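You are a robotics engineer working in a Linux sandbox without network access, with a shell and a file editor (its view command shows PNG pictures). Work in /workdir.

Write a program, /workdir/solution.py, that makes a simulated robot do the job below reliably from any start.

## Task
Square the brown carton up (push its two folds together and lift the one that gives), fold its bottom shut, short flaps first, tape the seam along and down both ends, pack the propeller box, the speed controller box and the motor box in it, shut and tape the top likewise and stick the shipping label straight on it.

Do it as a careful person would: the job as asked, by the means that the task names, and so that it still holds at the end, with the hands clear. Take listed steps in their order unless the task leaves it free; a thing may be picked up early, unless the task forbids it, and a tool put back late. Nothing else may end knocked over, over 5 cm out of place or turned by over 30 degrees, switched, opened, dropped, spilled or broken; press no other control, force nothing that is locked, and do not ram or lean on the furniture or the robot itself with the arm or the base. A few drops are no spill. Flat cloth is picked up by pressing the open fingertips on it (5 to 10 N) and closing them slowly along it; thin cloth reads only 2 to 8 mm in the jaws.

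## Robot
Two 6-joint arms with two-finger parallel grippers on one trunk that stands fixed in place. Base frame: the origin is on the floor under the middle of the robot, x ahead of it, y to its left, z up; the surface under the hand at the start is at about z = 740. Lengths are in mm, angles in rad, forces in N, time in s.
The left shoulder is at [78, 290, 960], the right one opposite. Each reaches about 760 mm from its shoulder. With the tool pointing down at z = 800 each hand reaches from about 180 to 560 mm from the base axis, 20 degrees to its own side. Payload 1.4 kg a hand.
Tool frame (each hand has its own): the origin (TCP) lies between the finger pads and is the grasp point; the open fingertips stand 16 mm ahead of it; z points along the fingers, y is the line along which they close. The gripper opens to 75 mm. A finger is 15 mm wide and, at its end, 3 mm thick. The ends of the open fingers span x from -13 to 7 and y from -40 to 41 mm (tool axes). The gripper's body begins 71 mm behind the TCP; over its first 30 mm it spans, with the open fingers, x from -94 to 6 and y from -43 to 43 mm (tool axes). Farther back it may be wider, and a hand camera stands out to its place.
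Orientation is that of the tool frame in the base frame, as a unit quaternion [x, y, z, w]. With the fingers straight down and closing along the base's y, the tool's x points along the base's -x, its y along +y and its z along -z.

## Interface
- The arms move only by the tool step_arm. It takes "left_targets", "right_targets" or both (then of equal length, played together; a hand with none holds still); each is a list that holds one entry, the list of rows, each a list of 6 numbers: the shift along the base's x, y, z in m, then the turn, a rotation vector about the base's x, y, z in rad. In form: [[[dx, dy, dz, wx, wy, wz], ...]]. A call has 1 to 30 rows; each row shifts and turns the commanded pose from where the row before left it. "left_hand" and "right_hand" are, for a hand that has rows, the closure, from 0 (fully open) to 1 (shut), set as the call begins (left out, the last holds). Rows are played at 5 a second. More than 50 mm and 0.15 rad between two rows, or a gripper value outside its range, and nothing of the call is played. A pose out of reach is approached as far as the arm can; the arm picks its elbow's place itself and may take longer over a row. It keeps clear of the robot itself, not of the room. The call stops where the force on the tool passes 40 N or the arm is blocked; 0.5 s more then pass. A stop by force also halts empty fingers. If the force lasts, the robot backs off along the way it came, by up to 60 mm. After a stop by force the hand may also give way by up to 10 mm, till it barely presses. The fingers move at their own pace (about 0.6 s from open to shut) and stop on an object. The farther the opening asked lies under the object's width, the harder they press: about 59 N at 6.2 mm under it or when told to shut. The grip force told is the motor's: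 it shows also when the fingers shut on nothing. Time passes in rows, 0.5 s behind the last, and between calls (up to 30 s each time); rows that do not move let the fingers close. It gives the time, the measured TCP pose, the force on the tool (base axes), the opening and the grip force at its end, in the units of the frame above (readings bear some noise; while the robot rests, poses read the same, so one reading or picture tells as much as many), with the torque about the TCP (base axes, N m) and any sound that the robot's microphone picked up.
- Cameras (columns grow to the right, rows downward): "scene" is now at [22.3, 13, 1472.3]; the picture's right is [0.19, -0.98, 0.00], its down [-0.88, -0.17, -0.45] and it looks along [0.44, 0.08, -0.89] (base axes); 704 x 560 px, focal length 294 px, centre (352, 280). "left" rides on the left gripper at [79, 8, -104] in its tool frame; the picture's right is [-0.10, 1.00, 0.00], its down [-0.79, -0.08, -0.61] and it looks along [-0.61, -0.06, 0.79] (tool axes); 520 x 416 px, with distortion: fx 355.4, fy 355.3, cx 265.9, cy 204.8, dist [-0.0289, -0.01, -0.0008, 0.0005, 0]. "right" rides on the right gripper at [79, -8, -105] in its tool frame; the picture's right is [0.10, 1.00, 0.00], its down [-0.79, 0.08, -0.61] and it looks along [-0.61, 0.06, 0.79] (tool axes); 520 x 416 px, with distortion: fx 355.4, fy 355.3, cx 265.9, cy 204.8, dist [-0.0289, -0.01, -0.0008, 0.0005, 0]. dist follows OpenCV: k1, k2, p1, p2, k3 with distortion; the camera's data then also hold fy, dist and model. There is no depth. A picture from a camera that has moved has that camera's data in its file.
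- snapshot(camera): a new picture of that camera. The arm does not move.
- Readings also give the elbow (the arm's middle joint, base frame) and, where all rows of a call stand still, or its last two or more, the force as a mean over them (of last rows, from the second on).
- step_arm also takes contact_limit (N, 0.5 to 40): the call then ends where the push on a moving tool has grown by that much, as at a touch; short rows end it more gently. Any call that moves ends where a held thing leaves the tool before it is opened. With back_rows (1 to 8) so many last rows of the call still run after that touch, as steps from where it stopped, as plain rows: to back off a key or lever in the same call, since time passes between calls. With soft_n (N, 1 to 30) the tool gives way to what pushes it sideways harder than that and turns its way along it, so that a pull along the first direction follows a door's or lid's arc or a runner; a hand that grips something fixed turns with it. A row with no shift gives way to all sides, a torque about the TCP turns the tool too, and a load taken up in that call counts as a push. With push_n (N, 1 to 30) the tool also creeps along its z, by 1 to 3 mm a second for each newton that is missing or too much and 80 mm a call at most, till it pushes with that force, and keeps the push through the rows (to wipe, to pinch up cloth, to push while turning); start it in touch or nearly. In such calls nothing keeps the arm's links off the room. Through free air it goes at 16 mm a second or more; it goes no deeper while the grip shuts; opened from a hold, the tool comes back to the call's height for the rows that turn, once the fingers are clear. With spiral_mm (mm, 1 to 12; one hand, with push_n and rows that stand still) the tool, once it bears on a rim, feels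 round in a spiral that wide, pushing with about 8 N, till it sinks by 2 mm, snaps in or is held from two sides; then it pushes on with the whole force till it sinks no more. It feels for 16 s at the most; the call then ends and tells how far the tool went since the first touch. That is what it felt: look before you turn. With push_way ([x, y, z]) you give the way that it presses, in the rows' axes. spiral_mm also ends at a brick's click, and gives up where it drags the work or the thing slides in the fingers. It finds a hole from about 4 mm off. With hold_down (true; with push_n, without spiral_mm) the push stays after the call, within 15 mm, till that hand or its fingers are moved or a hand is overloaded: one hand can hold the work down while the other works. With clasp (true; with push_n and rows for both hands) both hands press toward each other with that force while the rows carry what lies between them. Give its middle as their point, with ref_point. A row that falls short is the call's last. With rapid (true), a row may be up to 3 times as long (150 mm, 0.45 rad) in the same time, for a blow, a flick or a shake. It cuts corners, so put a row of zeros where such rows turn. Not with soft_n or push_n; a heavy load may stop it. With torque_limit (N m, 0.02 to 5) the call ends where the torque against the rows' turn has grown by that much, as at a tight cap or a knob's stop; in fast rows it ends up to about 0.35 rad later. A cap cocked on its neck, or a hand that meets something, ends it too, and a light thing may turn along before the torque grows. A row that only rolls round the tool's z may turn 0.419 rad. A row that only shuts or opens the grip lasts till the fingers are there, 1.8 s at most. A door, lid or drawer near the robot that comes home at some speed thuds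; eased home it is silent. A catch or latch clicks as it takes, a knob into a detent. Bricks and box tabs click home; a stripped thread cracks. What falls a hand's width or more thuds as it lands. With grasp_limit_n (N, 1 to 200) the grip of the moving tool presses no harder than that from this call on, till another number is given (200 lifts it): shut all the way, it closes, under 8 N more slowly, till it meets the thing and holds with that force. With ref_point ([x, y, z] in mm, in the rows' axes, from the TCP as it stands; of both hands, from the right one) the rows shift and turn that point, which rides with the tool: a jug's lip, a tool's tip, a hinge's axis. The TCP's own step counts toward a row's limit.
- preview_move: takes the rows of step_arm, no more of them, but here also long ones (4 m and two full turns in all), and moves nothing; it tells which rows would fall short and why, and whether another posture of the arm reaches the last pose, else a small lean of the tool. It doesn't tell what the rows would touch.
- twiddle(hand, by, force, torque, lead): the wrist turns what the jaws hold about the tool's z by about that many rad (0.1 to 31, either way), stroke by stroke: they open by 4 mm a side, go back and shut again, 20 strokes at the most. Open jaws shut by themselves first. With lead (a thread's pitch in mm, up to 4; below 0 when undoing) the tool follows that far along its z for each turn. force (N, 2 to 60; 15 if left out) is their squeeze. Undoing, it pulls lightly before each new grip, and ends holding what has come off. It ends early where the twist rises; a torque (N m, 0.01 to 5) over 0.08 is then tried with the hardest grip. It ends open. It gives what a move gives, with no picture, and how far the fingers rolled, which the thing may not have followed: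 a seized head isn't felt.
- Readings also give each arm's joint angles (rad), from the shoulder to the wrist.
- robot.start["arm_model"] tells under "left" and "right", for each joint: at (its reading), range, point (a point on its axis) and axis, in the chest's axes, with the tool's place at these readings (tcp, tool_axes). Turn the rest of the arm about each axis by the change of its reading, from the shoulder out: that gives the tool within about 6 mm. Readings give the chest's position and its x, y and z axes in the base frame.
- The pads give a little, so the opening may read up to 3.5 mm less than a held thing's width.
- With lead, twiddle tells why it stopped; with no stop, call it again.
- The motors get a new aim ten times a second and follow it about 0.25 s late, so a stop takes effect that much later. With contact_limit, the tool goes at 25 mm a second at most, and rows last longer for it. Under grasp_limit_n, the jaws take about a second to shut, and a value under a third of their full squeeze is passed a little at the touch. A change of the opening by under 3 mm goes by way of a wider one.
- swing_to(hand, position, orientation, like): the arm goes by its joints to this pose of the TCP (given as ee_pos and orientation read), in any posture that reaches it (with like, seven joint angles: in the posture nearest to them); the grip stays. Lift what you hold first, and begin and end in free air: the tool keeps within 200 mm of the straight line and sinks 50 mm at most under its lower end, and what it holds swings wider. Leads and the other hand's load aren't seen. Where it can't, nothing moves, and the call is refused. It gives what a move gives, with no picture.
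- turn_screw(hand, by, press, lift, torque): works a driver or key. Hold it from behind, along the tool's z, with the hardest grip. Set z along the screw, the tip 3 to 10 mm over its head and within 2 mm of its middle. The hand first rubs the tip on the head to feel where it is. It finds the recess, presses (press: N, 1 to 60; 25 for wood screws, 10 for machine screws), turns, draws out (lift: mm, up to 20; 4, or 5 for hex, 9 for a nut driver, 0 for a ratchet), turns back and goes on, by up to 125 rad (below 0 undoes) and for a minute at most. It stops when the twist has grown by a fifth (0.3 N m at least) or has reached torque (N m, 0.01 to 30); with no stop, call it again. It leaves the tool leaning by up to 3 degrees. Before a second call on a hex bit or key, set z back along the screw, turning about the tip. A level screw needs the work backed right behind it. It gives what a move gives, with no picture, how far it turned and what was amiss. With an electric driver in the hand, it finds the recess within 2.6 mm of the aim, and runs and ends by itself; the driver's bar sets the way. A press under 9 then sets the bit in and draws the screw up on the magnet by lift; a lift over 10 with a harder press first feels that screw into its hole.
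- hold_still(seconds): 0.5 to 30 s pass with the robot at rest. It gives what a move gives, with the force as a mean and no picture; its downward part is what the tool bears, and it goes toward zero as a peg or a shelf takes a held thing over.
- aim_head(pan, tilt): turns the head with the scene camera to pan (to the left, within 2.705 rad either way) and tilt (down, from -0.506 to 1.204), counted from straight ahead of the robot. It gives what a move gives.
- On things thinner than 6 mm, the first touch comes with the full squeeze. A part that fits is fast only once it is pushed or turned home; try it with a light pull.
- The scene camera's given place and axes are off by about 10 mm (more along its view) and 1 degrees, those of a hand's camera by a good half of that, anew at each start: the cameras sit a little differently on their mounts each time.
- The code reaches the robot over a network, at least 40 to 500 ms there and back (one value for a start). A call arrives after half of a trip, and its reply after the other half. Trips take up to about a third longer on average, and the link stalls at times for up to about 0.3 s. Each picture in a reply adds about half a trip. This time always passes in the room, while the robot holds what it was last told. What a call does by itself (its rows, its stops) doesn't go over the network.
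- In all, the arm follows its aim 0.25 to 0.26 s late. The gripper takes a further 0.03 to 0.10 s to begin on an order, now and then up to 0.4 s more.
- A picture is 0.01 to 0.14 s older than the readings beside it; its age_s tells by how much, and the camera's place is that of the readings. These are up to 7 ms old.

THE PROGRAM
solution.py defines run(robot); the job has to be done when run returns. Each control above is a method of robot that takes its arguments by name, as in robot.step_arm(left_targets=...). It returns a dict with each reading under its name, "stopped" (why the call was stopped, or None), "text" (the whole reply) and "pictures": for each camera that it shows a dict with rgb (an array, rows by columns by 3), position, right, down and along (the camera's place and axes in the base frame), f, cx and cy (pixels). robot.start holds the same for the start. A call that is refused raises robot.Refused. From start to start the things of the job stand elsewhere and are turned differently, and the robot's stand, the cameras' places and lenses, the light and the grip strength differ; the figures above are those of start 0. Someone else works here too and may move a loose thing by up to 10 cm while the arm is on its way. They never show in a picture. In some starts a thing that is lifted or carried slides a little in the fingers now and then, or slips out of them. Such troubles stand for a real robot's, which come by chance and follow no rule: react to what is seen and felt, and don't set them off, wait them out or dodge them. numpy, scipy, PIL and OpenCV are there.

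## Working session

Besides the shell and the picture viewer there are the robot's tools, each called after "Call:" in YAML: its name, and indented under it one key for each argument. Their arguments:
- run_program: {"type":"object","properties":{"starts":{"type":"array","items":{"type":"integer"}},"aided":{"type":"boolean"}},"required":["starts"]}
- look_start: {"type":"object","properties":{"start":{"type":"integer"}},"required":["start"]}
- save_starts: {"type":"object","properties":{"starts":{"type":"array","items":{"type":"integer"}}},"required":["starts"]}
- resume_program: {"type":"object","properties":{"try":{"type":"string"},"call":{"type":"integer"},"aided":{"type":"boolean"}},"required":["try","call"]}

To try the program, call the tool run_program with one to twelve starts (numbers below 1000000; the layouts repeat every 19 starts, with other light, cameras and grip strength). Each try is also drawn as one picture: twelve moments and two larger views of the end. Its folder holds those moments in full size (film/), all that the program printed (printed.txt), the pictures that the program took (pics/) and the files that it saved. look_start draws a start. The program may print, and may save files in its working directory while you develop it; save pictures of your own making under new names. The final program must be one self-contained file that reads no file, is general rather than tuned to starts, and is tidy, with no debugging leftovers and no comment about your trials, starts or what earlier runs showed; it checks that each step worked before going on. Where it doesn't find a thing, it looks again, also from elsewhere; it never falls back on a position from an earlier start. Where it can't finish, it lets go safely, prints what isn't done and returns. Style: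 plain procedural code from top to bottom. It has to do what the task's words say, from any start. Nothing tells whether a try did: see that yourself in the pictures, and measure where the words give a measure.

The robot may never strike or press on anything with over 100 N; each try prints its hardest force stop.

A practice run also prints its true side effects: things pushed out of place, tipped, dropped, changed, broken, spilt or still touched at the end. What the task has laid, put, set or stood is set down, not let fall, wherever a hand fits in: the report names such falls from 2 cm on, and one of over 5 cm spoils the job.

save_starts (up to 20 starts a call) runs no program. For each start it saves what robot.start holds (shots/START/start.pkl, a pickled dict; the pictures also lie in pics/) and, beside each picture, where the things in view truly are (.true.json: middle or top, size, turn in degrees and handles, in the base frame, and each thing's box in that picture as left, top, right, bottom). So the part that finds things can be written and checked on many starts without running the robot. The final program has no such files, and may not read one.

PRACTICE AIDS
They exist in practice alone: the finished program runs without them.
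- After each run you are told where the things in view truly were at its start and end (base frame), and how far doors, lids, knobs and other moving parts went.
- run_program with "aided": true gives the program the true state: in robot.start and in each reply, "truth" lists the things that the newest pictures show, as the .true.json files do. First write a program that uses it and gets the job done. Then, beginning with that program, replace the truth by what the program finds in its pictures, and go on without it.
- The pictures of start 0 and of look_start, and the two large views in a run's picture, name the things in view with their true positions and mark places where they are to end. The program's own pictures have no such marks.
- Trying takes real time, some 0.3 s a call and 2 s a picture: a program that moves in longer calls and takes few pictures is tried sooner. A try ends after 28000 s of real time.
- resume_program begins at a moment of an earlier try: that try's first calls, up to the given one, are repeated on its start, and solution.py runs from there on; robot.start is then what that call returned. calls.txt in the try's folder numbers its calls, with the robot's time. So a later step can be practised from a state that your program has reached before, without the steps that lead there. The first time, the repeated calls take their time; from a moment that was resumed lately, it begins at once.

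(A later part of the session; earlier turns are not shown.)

```bash
cd /workdir && cat src/a_geometry.py src/b_things.py src/c_arms.py
```

```text
"""Sets up, packs, tapes and labels the brown carton with two arms.

The carton is squared lying on its side, stood on its head to have its bottom shut and taped,
turned upright, packed, shut, taped and labelled. Lengths are in mm, forces in N, joint angles
in rad and all other angles in degrees.
"""
from collections import namedtuple
from types import SimpleNamespace

import cv2
import numpy as np
from numpy.linalg import norm
from scipy.optimize import least_squares
from scipy.spatial.transform import Rotation

DEG = np.pi / 180
ZERO = np.zeros(3)
AHEAD, LEFT, UP = np.eye(3)
TABLE = 740.0

# What is known as the job goes on: the robot, its last readings, and where the things are.
world = SimpleNamespace()


class Trouble(Exception):
    """A step did not go as it should."""


# ------------------------------------------------------------------ geometry

def spin(axis, angle):
    """Rotation matrices about a base axis, for angles in rad of any shape."""
    i, j = (axis + 1) % 3, (axis + 2) % 3
    R = np.zeros(np.shape(angle) + (3, 3))
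    R[..., axis, axis] = 1
    R[..., i, i] = R[..., j, j] = np.cos(angle)
    R[..., j, i] = np.sin(angle)
    R[..., i, j] = -R[..., j, i]
    return R


def Rx(angle):
    return spin(0, angle * DEG)


def Ry(angle):
    return spin(1, angle * DEG)


def Rz(angle):
    return spin(2, angle * DEG)


def sin(angle):
    return np.sin(angle * DEG)


def cos(angle):
    return np.cos(angle * DEG)


def wrap(angle, period=360):
    return (angle + period / 2) % period - period / 2


def rotvec(R):
    return Rotation.from_matrix(R).as_rotvec()


def rotmat(w):
    return Rotation.from_rotvec(w).as_matrix()


def apply(R, v):
    return (R @ np.asarray(v, float)[..., None])[..., 0]


def inverse(R):
    return np.swapaxes(R, -1, -2)


def unit(v):
    return v / norm(v, axis=-1, keepdims=True)


def grid(*axes):
    return np.stack(np.meshgrid(*axes, indexing='ij'), -1).reshape(-1, len(axes)).astype(float)


CUBE = grid((0, 1), (0, 1), (0, 1))


def slab(corner, a, b, c):
    """The eight corners of a box, from one corner and its three edges."""
    return np.asarray(corner, float) + CUBE @ np.array([a, b, c], float)


def block(xs, ys, zs):
    return grid(xs, ys, zs)


def disc(centre, radius, zs):
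    angles = np.arange(0, 360, 15)
    return np.array([(centre[0] + radius * cos(a), centre[1] + radius * sin(a), z)
                     for z in zs for a in angles])


def at_place(points, place):
    """Points moved from a thing's own frame to its place (x, y, yaw) on the table."""
    place = np.asarray(place, float)
    return apply(Rz(place[..., 2]), points) + place * [1, 1, 0]


def gaps(spheres, solids):
    """The least distance of each sphere (..., 4) from the boxes (n, 8, 3)."""
    edges = solids[:, [4, 2, 1]] - solids[:, :1]
    axes = unit(edges)
    local = (spheres[..., :3] @ axes.reshape(-1, 3).T).reshape(spheres.shape[:-1] + (-1, 3))
    d = np.abs(local - apply(axes, solids.mean(1))) - norm(edges, axis=2) / 2
    return (norm(np.maximum(d, 0), axis=-1) + np.minimum(d.max(-1), 0)).min(-1) - spheres[..., 3]


def sphere_gap(a, b):
    """The least distance between two sets of spheres."""
    d = norm(a[..., :, None, :3] - b[..., None, :, :3], axis=-1)
    return (d - a[..., :, None, 3] - b[..., None, :, 3]).min((-1, -2))


# ------------------------------------------------------------------ the things

LENGTH, WIDTH, CARD, FLAP = 210.0, 140.0, 3.6, 70.7
HINGE = (48.0, 44.0, 48.0, 44.0)   # half the height of the front, right, back and left wall
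FLAT, INVERTED, LYING, UPRIGHT = range(4)   # quarter turns away from the robot

# wall: the angle between a long and a short wall. flaps: bottom four, then top four; 90 is shut.
Carton = namedtuple('Carton', 'place turns wall flaps')

BOXES = {'propeller box': (140.0, 44.0, 28.0),
         'speed controller box': (78.0, 50.0, 26.0),
         'motor box': (56.0, 56.0, 42.0)}
BOX_COLOURS = dict(zip(BOXES, ('orange', 'green', 'blue')))
BOX_MASS, BOX_SQUEEZE = 0.08, 15

# The tape gun in its own frame, as it lies on its side with the handle behind.
GUN_HEIGHT = TABLE + 29
GUN_ROLLER = np.array([143.0, -50.0, 0.0])
GUN_HANDLE, GUN_MASS, GUN_MIDDLE = 23.0, 0.45, np.array([20.0, 0.0, 0.0])
GUN_SOLIDS = np.array([block((-152, -16), (-28, -5), (-29, 16)),
                       block((-16, 94), (-46, 64), (-29, 25)),
                       block((94, 155), (-62, -10), (-29, 25))])
GUN_SPHERES = np.array([(39 + 30 * cos(a), 9 + 30 * sin(a), 0, 30) for a in range(0, 360, 60)]
                       + [(143, -50, z, 14) for z in (-14, 14)]
                       + [(110, -30, z, 18) for z in (-10, 10)]
                       + [(x, -16.5, 0, 17) for x in range(-140, -20, 25)], float)

# The feeder in its own frame, with the label standing out toward the robot.
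FEEDER = block((-53, 57), (-59, 59), (TABLE, TABLE + 75))
LABEL_END = np.array([-83.0, 0.0, TABLE + 75])
LABEL = block((-83, 17), (-30, 30), (TABLE + 75, TABLE + 75.2))

# The leaflet leans back from the middle of its lower edge.
LEAFLET_SLOPE = np.array([0.589, 0.0, 0.808])
LEAFLET = slab((0, -210, TABLE), 328 * LEAFLET_SLOPE, 420 * LEFT, (8.1, 0, -5.9))
DRAWINGS = [slab(TABLE * UP + (up - 27) * LEAFLET_SLOPE + (left - width / 2) * LEFT,
                 54 * LEAFLET_SLOPE, width * LEFT, ZERO)
            for left, up, width in ((-102, 44, 100), (100, 47, 80), (150, 133, 62), (49, 135, 78),
                                    (-53, 127, 64), (150, 215, 54), (47, 222, 54), (-55, 226, 48),
                                    (-157, 227, 60))]

# The robot's own base plate and camera post, and the side wall of the room.
FIXTURES = np.array([block((-70, 156), (-403, 403), (875, 893)),
                     block((-60, 20), (-40, 40), (890, 1500)),
                     block((-300, 900), (520, 540), (0, 1600))])
TABLE_TOP = block((150, 1000), (-950, 550), (TABLE - 40, TABLE))[None]


def carton_slabs(carton):
    """The carton's four walls and eight flaps as it rests on the table."""
    side = WIDTH * np.array([0, -cos(carton.wall), sin(carton.wall)])
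    corners = np.cumsum([LENGTH / 2 * LEFT - side / 2, -LENGTH * LEFT, side, LENGTH * LEFT, -side], 0)
    slabs = np.zeros((12, 8, 3))
    for k in range(4):
        start, run = corners[k], corners[k + 1] - corners[k]
        along = unit(run)
        out = np.array([0, -along[2], along[1]])
        slabs[k] = slab(start - HINGE[k] * AHEAD, run, 2 * HINGE[k] * AHEAD, CARD * out)
        for index, end in ((k, -AHEAD), (k + 4, AHEAD)):
            angle = carton.flaps[index]
            face = out * cos(angle) + end * sin(angle)
            slabs[4 + index] = slab(start + CARD * along + HINGE[k] * end + CARD / 2 * (out - face),
                                    run - 2 * CARD * along, FLAP * (end * cos(angle) - out * sin(angle)),
                                    CARD * face)
    slabs = slabs @ Ry(90 * carton.turns).T
    slabs[..., 2] += TABLE - slabs[..., 2].min()
    return at_place(slabs, carton.place)


def with_flaps(carton, indices, angle):
    flaps = np.array(carton.flaps, float)
    flaps[list(indices)] = angle
    return carton._replace(flaps=flaps)


def box_solid(name, place):
    length, width, height = BOXES[name]
    return at_place(block((-length / 2, length / 2), (-width / 2, width / 2),
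                          (TABLE, TABLE + height)), place)


def solids_of(name, place):
    if name in BOXES:
        return box_solid(name, place)[None]
    if name == 'tape gun':
        return at_place(GUN_SOLIDS + GUN_HEIGHT * UP, place)
    if name == 'label feeder':
        return at_place(np.array([FEEDER, LABEL]), place)
    return at_place(LEAFLET[None], place)


def obstacles(*without):
    """Everything that stands on the table, and the fixtures, as boxes."""
    solids = [FIXTURES] + [solids_of(name, place) for name, place in world.places.items()
                           if name not in without]
    if world.carton and 'carton' not in without:
        solids += [carton_slabs(carton) for carton in [world.carton] + world.maybe]
    return np.concatenate(solids)


def loose_things():
    """The things on the table that may be put aside."""
    return [name for name in (*BOXES, 'tape gun') if name in world.places]


# ------------------------------------------------------------------ the arms

HANDS = ('left', 'right')
OTHER = {'left': 'right', 'right': 'left'}
SIDE = {'left': -1, 'right': 1}
SHOULDER = {hand: np.array([60.0, -300.0 * SIDE[hand], 960.0]) for hand in HANDS}
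UPPER_ARM, FOREARM, ELBOW_BEND, WRIST = 264.0, 252.2, 0.2402, 74.0
TOOL = np.array([44.0, 0.0, 166.3])
LOWEST = np.array([-2.583, -1.535, 0.035, -1.535, 0.035, -2.059])
HIGHEST = np.array([3.019, 2.059, 3.054, 1.535, 3.106, 2.059])
STIFFNESS = np.array([80.0, 80.0, 80.0, 10.0, 10.0, 10.0])   # N m per rad
BACKLASH = np.array([.12, .05, .03, .04, .05, .04]) * DEG
FRICTION = {'left': np.array([.2, 1.3, .85, .75, .7, .6]) * DEG + BACKLASH,   # the lag that it causes
            'right': np.array([.25, .9, .85, .65, .75, .55]) * DEG + BACKLASH}
DOWN = np.diag([-1.0, 1.0, -1.0])
TIP = np.array([-0.5, 0.0, 16.0])
HEEL = np.array([-8.0, 0.0, 16.0])   # the corner of the fingertips that does not slip

# The spread of each arm's errors: joint zeros, give under load, camera mount, shoulder mount.
ARM_ERRORS = np.r_[np.array([1, 1, 1, 2, 1.5, 2]) * DEG, 0, .002, .002, .012, .02, 0,
                   5, 4, 7, [.5 * DEG] * 3, [4] * 3, [DEG] * 3]

# What a hand holds, in the tool's frame.
Cargo = namedtuple('Cargo', 'name width mass middle spheres')
NOTHING = Cargo(None, 0.0, 0.0, ZERO, np.zeros((0, 4)))

# A point of the tool is to be at p with the tool turned to R, pushing with force.
Goal = namedtuple('Goal', 'p R point jaws force cargo squeeze', defaults=(ZERO, 0.0, ZERO, NOTHING, 200))


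def tool(yaw, pitch=0, lean=0, roll=0):
    """Fingers down, then pitched to point toward yaw and leant to point to the left of it."""
    return Rz(yaw) @ Ry(-pitch) @ Rx(lean) @ Rz(roll) @ DOWN


def shifted(goal, by=ZERO, **changes):
    return goal._replace(p=goal.p + by, **changes)


def backed(goal, distance, up=0, **changes):
    return shifted(goal, up * UP - distance * goal.R[:, 2], force=ZERO, **changes)


def placed(goal, place):
    """A goal moved from a thing's own frame to its place, or to many places."""
    R = Rz(place[..., 2])
    return goal._replace(p=at_place(goal.p, place), R=R @ goal.R, force=apply(R, goal.force))


def tip_depth(R, direction):
    """How far the corners of the shut fingertips stand out from their middle in a direction."""
    return np.abs(direction @ R) @ [7.5, 3, 0]


def chain(hand, q):
    """The tool's pose, and a point on each joint's axis with that axis, for joints (..., 6)."""
    s = SIDE[hand]
    base = spin(2, s * q[..., 0])
    link = [(base @ spin(1, a))[..., 2] for a in (q[..., 1], q[..., 1] + q[..., 2] - ELBOW_BEND)]
    wrist = base @ spin(1, q[..., 1:4].sum(-1))
    R = wrist @ spin(0, s * (q[..., 4] - np.pi / 2)) @ spin(2, s * q[..., 5])
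    none = 0 * link[0]
    points = np.cumsum(np.stack([none + SHOULDER[hand], 20 * base[..., 0], UPPER_ARM * link[0],
                                 FOREARM * link[1], WRIST * wrist[..., 2], none], -2), -2)
    axes = np.stack([none + s * UP] + [base[..., 1]] * 3 + [s * wrist[..., 0], s * R[..., 2]], -2)
    return points[..., 5, :] + R @ TOOL, R, points, axes


def joint_margin(q):
    return np.minimum(q - LOWEST, HIGHEST - q).min(-1)


def inverse_chain(hand, p, R):
    """The joints for a pose of the tool, and how far they are from their limits."""
    s = SIDE[hand]
    w = p - R @ TOOL - SHOULDER[hand]
    azimuth = np.arctan2(w[..., 1], w[..., 0])
    M = spin(2, -azimuth) @ R
    pitch = (np.arctan2(M[..., 0, 2], M[..., 2, 2]) + 0.6) % (2 * np.pi) - 0.6
    out = np.hypot(w[..., 0], w[..., 1]) - 20 - WRIST * np.sin(pitch)
    up = w[..., 2] - WRIST * np.cos(pitch)
    span = np.hypot(out, up)
    elbow = np.arccos(np.clip((span ** 2 - UPPER_ARM ** 2 - FOREARM ** 2)
                              / (2 * UPPER_ARM * FOREARM), -1, 1))
    lift = np.arctan2(out, up) - np.arctan2(FOREARM * np.sin(elbow),
                                            UPPER_ARM + FOREARM * np.cos(elbow))
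    q = np.stack([s * azimuth, lift, elbow + ELBOW_BEND, pitch - lift - elbow - ELBOW_BEND,
                  np.pi / 2 - s * np.arcsin(np.clip(M[..., 1, 2], -1, 1)),
                  s * np.arctan2(M[..., 1, 0], M[..., 1, 1])], -1)
    return q, np.minimum(joint_margin(q), (UPPER_ARM + FOREARM - span) / 150)


def torques(links, where, force):
    """The joint torques (N m) of a force that acts at a place."""
    points, axes = links[2:]
    moments = np.cross(where[..., None, :] - points, np.asarray(force)[..., None, :])
    return (moments * axes).sum(-1) / 1000


def outer_torques(links, goal):
    """The joint torques that carry a goal's cargo and push with its force."""
    p, R = links[:2]
    return (torques(links, p + R @ goal.cargo.middle, 9.81 * goal.cargo.mass * UP)
            + torques(links, p + R @ goal.point, goal.force))


def weight_torques(links):
    """The joint torques that carry the arm itself."""
    p, R, points, axes = links
    middles = [points[..., i:i + 2, :].mean(-2) for i in (1, 2, 3, 4)]
    middles.append(points[..., 5, :] + 70 * R[..., 2])
    return sum(torques(links, middle, 9.81 * mass * UP) * (np.arange(6) < i + 2)
               for i, (middle, mass) in enumerate(zip(middles, (1.24, .85, .46, .35, .75))))


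def true_pose(hand, q, load, errors):
    """Where the tool truly is when the joints read q and bear the torques load."""
    p, R = chain(hand, q + errors[:6] - errors[6:12] * load)[:2]
    tilt = rotmat(errors[21:24])
    return apply(tilt, p - SHOULDER[hand]) + SHOULDER[hand] + errors[18:21], tilt @ R


def joint_load(hand, q, goal):
    links = chain(hand, q)
    return weight_torques(links) + outer_torques(links, goal)


def tool_pose(hand, q, goal):
    return true_pose(hand, q, joint_load(hand, q, goal), world.arms[hand].errors)


def solve(hand, goal):
    """The joint readings at which the tool truly meets a goal, and their margin."""
    p = aim_p = goal.p - apply(goal.R, goal.point)
    aim_R = goal.R
    for _ in range(2):
        q = inverse_chain(hand, aim_p, aim_R)[0]
        got_p, got_R = tool_pose(hand, q, goal)
        aim_p, aim_R = aim_p + p - got_p, goal.R @ inverse(got_R) @ aim_R
    return inverse_chain(hand, aim_p, aim_R)


def hand_spheres(hand, jaws):
    """The gripper with its camera as spheres in the tool's frame, the fingertips first."""
    finger = [(-.5, 2, 10, 7), (-5, 4, -8, 11), (-10, 7, -28, 17), (-18, 12, -50, 22),
              (-65, 12, -64, 20)]
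    camera = -8 * SIDE[hand]
    return np.array([(x, s * (y + jaws / 2), z, r) for x, y, z, r in finger for s in (1, -1)]
                    + [(x, y, -82, 26) for x in (-18, -70) for y in (-21, 21)]
                    + [(-44, 0, z, 32) for z in (-110, -140, -170)]
                    + [(x, camera, -126, 8) for x in (0, 20, 40, 60)] + [(86, camera, -113, 19)])


def arm_spheres(hand, q, jaws, cargo=NOTHING):
    """The whole arm as spheres (..., n, 4): gripper, cargo, wrist, forearm and upper arm."""
    p, R, points, axes = chain(hand, q + world.arms[hand].errors[:6])
    points, axes = np.moveaxis(points, -2, 0), np.moveaxis(axes, -2, 0)
    carried = np.vstack([hand_spheres(hand, jaws), cargo.spheres])
    along = (points[3] - points[2]) / FOREARM
    knee = points[2] + 60 * (along * np.sin(ELBOW_BEND) + np.cross(along, axes[2]) * np.cos(ELBOW_BEND))
    rods = [(points[4], points[4] - 65 * SIDE[hand] * axes[4], 3, 36),
            (points[3] - 15 * axes[3], points[3] + 15 * axes[3], 2, 38), (points[3], knee, 7, 40),
            (points[2] - 25 * axes[2], points[2] + 25 * axes[2], 2, 42), (points[2], points[1], 6, 42)]
    centres = np.concatenate([p[..., None, :] + carried[:, :3] @ inverse(R)]
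                             + [np.linspace(a, b, n, axis=-2) for a, b, n, r in rods], -2)
    radii = np.concatenate([carried[:, 3]] + [[r] * n for a, b, n, r in rods])
    return np.concatenate([centres, np.broadcast_to(radii[:, None], centres.shape[:-1] + (1,))], -1)


def clearance(spheres, solids):
    """How far an arm is from the boxes and from its own upper arm."""
    return np.minimum(gaps(spheres[..., :-3, :], solids).min(-1),
                      sphere_gap(spheres[..., :-20, :], spheres[..., -6:, :]) - 10)
```

```bash
cd /workdir && cat src/d_motion.py src/g_looking.py src/h_planning.py
```

```text
# ------------------------------------------------------------------ moving

def readings(hand):
    angles = np.array(world.reply[hand + '_joint angles'], float)[[0, 1, 3, 4, 5, 6]]
    return angles - BACKLASH * world.arms[hand].drift


def opening(hand):
    return world.reply[hand + '_width']


def measured(hand):
    """The hand's last goal, moved to where the hand has really got to."""
    goal = world.arms[hand].goal
    p, R = tool_pose(hand, readings(hand), goal)
    return goal._replace(p=p + R @ goal.point, R=R)


def adopt(hand):
    """Start afresh from where the hand is, as the robot does after a stop."""
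    arm = world.arms[hand]
    arm.drift, arm.trim = np.zeros(6), np.zeros(6)
    arm.sent = arm.wanted = readings(hand)
    arm.goal = arm.goal._replace(force=ZERO)
    arm.goal = measured(hand)


def spheres_now(hand):
    return arm_spheres(hand, readings(hand), opening(hand), world.arms[hand].goal.cargo)


def motor_aims(hand, path, goal):
    """Aims for the soft joints that make up for their friction, the cargo and the wanted push."""
    arm = world.arms[hand]
    aims = path + arm.trim + outer_torques(chain(hand, path), goal) / STIFFNESS
    for aim, q in zip(aims, path):
        arm.drift = np.clip(arm.drift + (q - arm.wanted) / (0.25 * DEG), -1, 1)
        arm.wanted = q
        aim += FRICTION[hand] * arm.drift
    return np.clip(aims, LOWEST + 0.01, HIGHEST - 0.01)


def resample(path, counts):
    """Divide each step of a path into so many parts."""
    return np.vstack([path[:1]] + [np.linspace(a, b, n + 1)[1:]
                                   for a, b, n in zip(path, path[1:], counts)])


def rows_of(hand, path):
    p, R = chain(hand, path)[:2]
    return np.c_[np.diff(p, axis=0) / 1000, rotvec(R[1:] @ inverse(R[:-1]))]


def rows_needed(hand, path, step, turn):
    rows = rows_of(hand, path)
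    return np.maximum(norm(rows[:, :3], axis=1) * 1000 / step, norm(rows[:, 3:], axis=1) / turn)


def play(paths, goals, rest):
    """Run the arms together through joints and forces (n, 9), to end at their goals."""
    count = max(len(path) for path in paths.values()) + rest
    aims, grips = {}, {}
    for hand, path in paths.items():
        arm = world.arms[hand]
        path = path[np.minimum(np.arange(count), len(path) - 1)]
        pushing = goals[hand]._replace(force=path[:, 6:])
        aims[hand] = np.vstack([arm.sent, motor_aims(hand, path[:, :6], pushing)])
        if goals[hand].jaws != arm.goal.jaws:
            grips[hand + '_hand'] = float(np.clip(1 - goals[hand].jaws / 75, 0, 1))
            grips['grasp_limit_n'] = min(goals[hand].squeeze for hand in paths)
        arm.goal = goals[hand]
    parts = np.max([rows_needed(hand, aims[hand], 45, 0.135) for hand in aims], 0).astype(int) + 1
    aims = {hand: resample(aims[hand], parts) for hand in aims}
    for first in range(0, parts.sum(), 30):
        targets = {}
        for hand, path in aims.items():
            targets[hand + '_targets'] = [rows_of(hand, path[first:first + 31]).tolist()]
            world.arms[hand].sent = path[first:first + 31][-1]
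        world.reply = world.robot.step_arm(**targets, **grips)
        world.heard += (world.reply.get('heard') or '').split(', ')
        grips = {}
        if world.reply['stopped']:
            for hand in HANDS:
                adopt(hand)
            raise Trouble(world.reply['stopped'])
        for hand in aims:
            if any(key.startswith(hand + ' hand out of reach') for key in world.reply):
                adopt(hand)
                raise Trouble('the %s hand could not follow its way' % hand)


def move(step=10, turn=6, rest=1, **ways):
    """Move the hands in straight lines, side by side, through a goal or a list of goals each."""
    ways = {hand: way if isinstance(way, list) else [way] for hand, way in ways.items()}
    last = {hand: world.arms[hand].goal for hand in ways}
    paths = {hand: [np.r_[world.arms[hand].wanted, last[hand].force]] for hand in ways}
    for k in range(max(len(way) for way in ways.values())):
        legs, count = {}, 1
        for hand, way in ways.items():
            a, b = last[hand], way[min(k, len(way) - 1)]
            a, w = shifted(a, a.R @ (b.point - a.point)), rotvec(b.R @ a.R.T)
            count = max(count, norm(b.p - a.p) / step, norm(w) / (turn * DEG), norm(b.force - a.force) / 2)
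            legs[hand], last[hand] = (a, b, w), b
        t = np.linspace(0, 1, int(np.ceil(count)) + 1)[1:, None]
        for hand, (a, b, w) in legs.items():
            line = b._replace(p=a.p + t * (b.p - a.p), R=rotmat(t * w) @ a.R,
                              force=a.force + t * (b.force - a.force))
            q, margin = solve(hand, line)
            if margin.min() < -0.04:
                raise Trouble('the %s hand cannot reach there' % hand)
            paths[hand] += list(np.c_[q, line.force])
    paths = {hand: np.array(path) for hand, path in paths.items()}
    swing = np.max([np.abs(np.diff(path[:, :6], axis=0)).max(1) for path in paths.values()], 0)
    parts = (swing / (1.3 * turn * DEG)).astype(int) + 1
    play({hand: resample(path, parts)[1:] for hand, path in paths.items()}, last, rest)


def settle(*hands, within=2.0):
    """Trim the aims of hands that are free until they are truly at their goals."""
    for _ in range(4):
        off = [hand for hand in hands if norm(measured(hand).p - world.arms[hand].goal.p) > within]
        if not off:
            return
        for hand in off:
            arm = world.arms[hand]
            error = arm.wanted - readings(hand)
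            error *= np.abs(error) > np.array([.08, .08, .08, .15, .15, .3]) * DEG
            arm.trim = arm.trim + np.where(error * arm.drift > 0.9 * np.abs(error), 1, 0.4) * error
            arm.drift = np.where(error, np.sign(error), arm.drift)
        move(rest=2, **{hand: world.arms[hand].goal for hand in off})


def grip(hand, jaws, squeeze=200):
    move(rest=4 if squeeze == 200 else 7, **{hand: world.arms[hand].goal._replace(jaws=jaws, squeeze=squeeze)})


def free_way(hand, start, end, jaws, other, solids):
    """Joints from start to end that keep clear of the boxes and of the other arm's spheres."""
    def room(q):
        spheres = arm_spheres(hand, q, jaws, world.arms[hand].goal.cargo)
        return np.minimum(clearance(spheres, solids), sphere_gap(spheres, other) - 20)

    def line(*stops):
        stops = np.array(stops)
        return resample(stops, (np.abs(np.diff(stops, axis=0)).max(1) / 0.06).astype(int) + 1)

    def is_free(path):
        need = 30
        for q, there in ((start, room_at_ends[0]), (end, room_at_ends[1])):
            need = np.minimum(need, there - 3 + 25 * np.abs(path - q).max(1))
        return (room(path) >= need).all()

    room_at_ends = room(np.array([start, end]))
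    if is_free(line(start, end)):
        return line(start, end)
    random = np.random.default_rng(0)
    raised = np.array([0, -0.15, -0.15, 0.15, 0, 0])
    for spread in (0.5, 1, 1.5, 2, 3, 4):
        vias = np.array([start, end]) + spread * (raised + random.normal(0, 0.15, (120, 2, 6)))
        vias += random.uniform(0, 0.5, (120, 2, 1)) * np.array([end - start, start - end])
        vias = np.clip(vias, LOWEST + 0.1, HIGHEST - 0.1)
        paths = [line(start, *via, end) for via in vias[room(vias).min(1) > 25]]
        for path in sorted(paths, key=len)[:40]:
            if is_free(path):
                return path
    raise Trouble('the %s arm has no free way' % hand)


def travel(rest=2, **goals):
    """Bring the hands through free air to their goals, together where that is safe."""
    solids = np.concatenate([obstacles(), TABLE_TOP])
    ends, jaws, paths = {}, {}, {}
    for hand, goal in goals.items():
        ends[hand], margin = solve(hand, goal)
        if margin < 0:
            raise Trouble('the %s hand cannot reach there' % hand)
        jaws[hand] = max(goal.jaws, opening(hand))

    def spheres(hand, q):
        return arm_spheres(hand, q, jaws[hand], goals[hand].cargo)

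    def follow(paths):
        for hand, path in paths.items():
            arm = world.arms[hand]
            arm.trim = np.zeros(6)
            pace = 0.7 if arm.goal.cargo.name else 1.0
            rows = np.r_[0, np.cumsum(rows_needed(hand, path, 42 * pace, 0.125 * pace) + 1e-6)]
            t = np.linspace(0, 1, int(rows[-1]) + 3)[1:]
            eased = rows[-1] * np.interp(t, [0, t[0], 1 - t[0], 1], [0, t[0] / 2, 1 - t[0] / 2, 1])
            paths[hand] = np.array([np.interp(eased, rows, joint) for joint in path.T]).T
        count = max(len(path) for path in paths.values())
        return {hand: path[np.minimum(np.arange(count), len(path) - 1)] for hand, path in paths.items()}

    def run(paths):
        play({hand: np.c_[path, np.zeros((len(path), 3))] for hand, path in paths.items()}, goals, rest)

    order = sorted(goals, key=lambda hand: -sphere_gap(spheres(hand, ends[hand]), spheres_now(OTHER[hand])))
    other = spheres_now(OTHER[order[0]])
    for hand in order:
        paths[hand] = free_way(hand, world.arms[hand].wanted, ends[hand], jaws[hand], other, solids)
        other = spheres(hand, ends[hand])
    paths = follow(paths)
    if len(paths) == 2:
        apart = sphere_gap(*[spheres(hand, path) for hand, path in paths.items()])
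        if apart.min() < min(50, apart[0] - 3, apart[-1] - 3):
            for hand in order:
                run({hand: paths[hand]})
            return
    run(paths)


def park(**azimuths):
    """Draw the hands in to their own shoulders, turned outward, for the head to see the table."""
    goals = {}
    for hand, azimuth in (azimuths or {'left': 5, 'right': 30}).items():
        yaw, goal = -SIDE[hand] * azimuth, world.arms[hand].goal
        p = SHOULDER[hand] + Rz(yaw) @ [270, 0, 40]
        if norm(p - goal.p) > 1:
            goals[hand] = goal._replace(p=p, R=tool(yaw, 15), point=ZERO, force=ZERO)
    if goals:
        travel(**goals)


def start_arms(robot):
    world.robot, world.reply, world.heard, world.arms = robot, robot.start, [], {}
    for hand in HANDS:
        arm = world.arms[hand] = SimpleNamespace(errors=np.zeros(24), drift=np.zeros(6))
        p, R = chain(hand, readings(hand))[:2]
        camera = robot.start['pictures'][hand]
        axes = np.array([camera[key] for key in ('right', 'down', 'along')], float).T
        arm.goal, arm.mount = Goal(p, R, jaws=75.0), (R.T @ (camera['position'] - p), R.T @ axes)
        adopt(hand)



# ------------------------------------------------------------------ looking

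def lookouts(target):
    """Views of the table from the head, with the arms drawn aside, and then from the hands."""
    for left, right in ((5, 30), (12, 80), (-8, 10), (35, 55)):
        park(left=left, right=right)
        yield take('scene')
    for hand in HANDS:
        if not world.arms[hand].goal.cargo.name:
            for goal in spread_views(hand, target, 3):
                travel(rest=4, **{hand: goal})
                yield take(hand)
            park()


def seek(name):
    """Look for a thing until it is found."""
    near = world.places.get(name)
    for view in lookouts(np.r_[(400, -100) if near is None else near[:2], TABLE]):
        place = find(view, name, near)
        if place is not None:
            world.places[name] = place
            return
    raise Trouble('the %s is not to be seen' % name)


def has_moved(place, before, period=360):
    return norm(place[:2] - before[:2]) > 12 or abs(wrap(place[2] - before[2], period)) > 8


def survey():
    """Find the carton afresh, and with it the other things that are in view."""
    for view in lookouts(np.r_[world.carton.place[:2], TABLE + 60]):
        carton = find_carton(view, [world.carton] + world.maybe)
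        if carton:
            break
    else:
        raise Trouble('the carton is not to be seen')
    world.carton, world.maybe = carton, []
    for name in loose_things() + ['label feeder']:
        place = find(view, name, world.places[name])
        if place is not None and has_moved(place, world.places[name], 90):
            world.places[name] = place


def make_sure_of_carton():
    """Check, with the hands close by, that the carton is still where it was seen."""
    view = take('scene')
    carton = shift_carton(view, evidence(view, 'card', brown_things('carton')), world.carton)[0]
    if has_moved(carton.place, world.carton.place):
        world.carton = carton
        raise Trouble('the carton has moved')


def take_stock():
    """Find all the things, and learn from the flat carton how the arms and cameras are off."""
    world.reply = world.robot.aim_head(pan=-0.3, tilt=1.08)
    world.carton = None
    seek('tape gun')
    world.carton = Carton(np.array([400.0, -200.0, 0.0]), FLAT, 2.0, np.zeros(8))
    for view in lookouts(np.r_[world.carton.place[:2], TABLE]):
        carton = find_carton(view, [world.carton])
        if carton and view.camera == 'scene':
            world.carton = world.carton._replace(place=carton.place)
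            break
    else:
        raise Trouble('the carton is not to be seen')
    for name in ('leaflet', 'label feeder', *BOXES):
        seek(name)

    views = [view]
    for hand in HANDS:
        for goal in spread_views(hand, np.r_[world.carton.place[:2], TABLE], 12):
            travel(rest=4, **{hand: goal})
            views.append(take(hand))
        park()
    make_sure_of_carton()
    errors, misses = fit_errors(views)
    if np.median(np.concatenate(misses)) > 0.8:
        raise Trouble('the views of the carton do not agree')
    world.head_errors = errors['scene']
    for hand in HANDS:
        world.arms[hand].errors = errors[hand]
        adopt(hand)

    world.carton = world.carton._replace(place=world.carton.place + errors['carton'])
    for name in list(world.places):
        seek(name)
    world.gun_home = world.places['tape gun']
    corners = obstacles('leaflet')[len(FIXTURES):].reshape(-1, 3)
    world.front = max(corners[:, 0].min(), 190)


# ------------------------------------------------------------------ planning
#
# A pose is a dict with a goal for one hand or both, given about a thing's place. It may also hold
# the 'body' that the hands move, and the 'share' of the way to that place at which it is taken.
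# A job is a list of parts; each part is a dict of the styles it can be done in, with their poses.
# Ease is 1 where there is fair room for the joints and round the arms, and 0 where there is none.

CARTON_PLACES = grid(range(385, 520, 25), range(-345, 31, 25), (-20, -10, 0, 10, 20, 30, 38, 45))


def body_of(solids):
    """Boxes as a cloud of small spheres."""
    edges = solids[:, [4, 2, 1]] - solids[:, :1]
    points = (solids[:, :1] + grid(np.linspace(0, 1, 5), (0, 1), (0, 1)) @ edges).reshape(-1, 3)
    return np.c_[points, np.zeros(len(points))]


def carton_body(carton, shift=ZERO):
    return body_of(carton_slabs(carton._replace(place=ZERO)) + shift)[::2]


def stance(pose, places):
    """For each place, the ease of a pose for the arms alone, and all that it fills as spheres."""
    easy, arms, aimed = np.full(len(places), 2.0), [], []
    for hand in HANDS:
        if hand in pose:
            goal = placed(pose[hand], places)
            q, margin = solve(hand, goal)
            aims = q + outer_torques(chain(hand, q), goal) / STIFFNESS
            arms.append(arm_spheres(hand, q, goal.jaws, goal.cargo))
            aimed.append(arm_spheres(hand, aims, goal.jaws) if goal.force.any() else arms[-1])
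            easy = np.min([easy, margin / (0.12 if goal.force.any() else 0.07), (joint_margin(aims) + 0.04) / 0.12,
                           clearance(aimed[-1], FIXTURES) / 20], 0)
    if len(arms) == 2:
        easy = np.minimum(easy, np.minimum(sphere_gap(*arms), sphere_gap(*aimed)) / 20)
    if 'body' in pose:
        arms.append(np.insert(at_place(pose['body'][:, :3], places[:, None]), 3, 0, axis=-1))
    return easy, np.concatenate(arms, -2)


def on_the_way(pose, places, start):
    return places if start is None else start + pose.get('share', 1) * (places - start)


def ease(poses, places, solids, movable=(), start=None):
    """The ease of going through some poses, for each place. Movable things only lessen it."""
    easy = np.full(len(places), 2.0)
    for pose in poses:
        live = np.flatnonzero(easy > 0)
        if len(live):
            own, spheres = stance(pose, on_the_way(pose, places[live], start))
            easy[live] = np.minimum(easy[live], own)
            live, spheres = live[own > 0], spheres[own > 0]
        if len(live):
            easy[live] = np.minimum(easy[live], gaps(spheres, solids).min(-1) / 20)
            if len(movable):
                easy[live] = np.minimum(easy[live], np.maximum(gaps(spheres, movable).min(-1) / 15, 1.1))
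    return easy


def rate(job, places, start=None):
    """The ease of each part of a job on the carton, by style and place."""
    solids = obstacles('carton', *loose_things())
    movable = np.array([solid for name in loose_things() for solid in solids_of(name, world.places[name])])
    return [np.array([ease(poses, places, solids, movable, start) for poses in part.values()])
            for part in job]


def job_ease(job, places, start=None):
    return np.min([ratings.max(0) for ratings in rate(job, places, start)], 0)


def best_styles(job, place, start=None):
    """The style in which each part of a job is best done at a place, and the room that it takes."""
    styles = [list(part)[np.minimum(ratings, 1.05).argmax()]
              for part, ratings in zip(job, rate(job, place[None], start))]
    room = [stance(pose, on_the_way(pose, place[None], start))[1][0]
            for part, style in zip(job, styles) for pose in part[style]]
    return styles, np.vstack(room)
```

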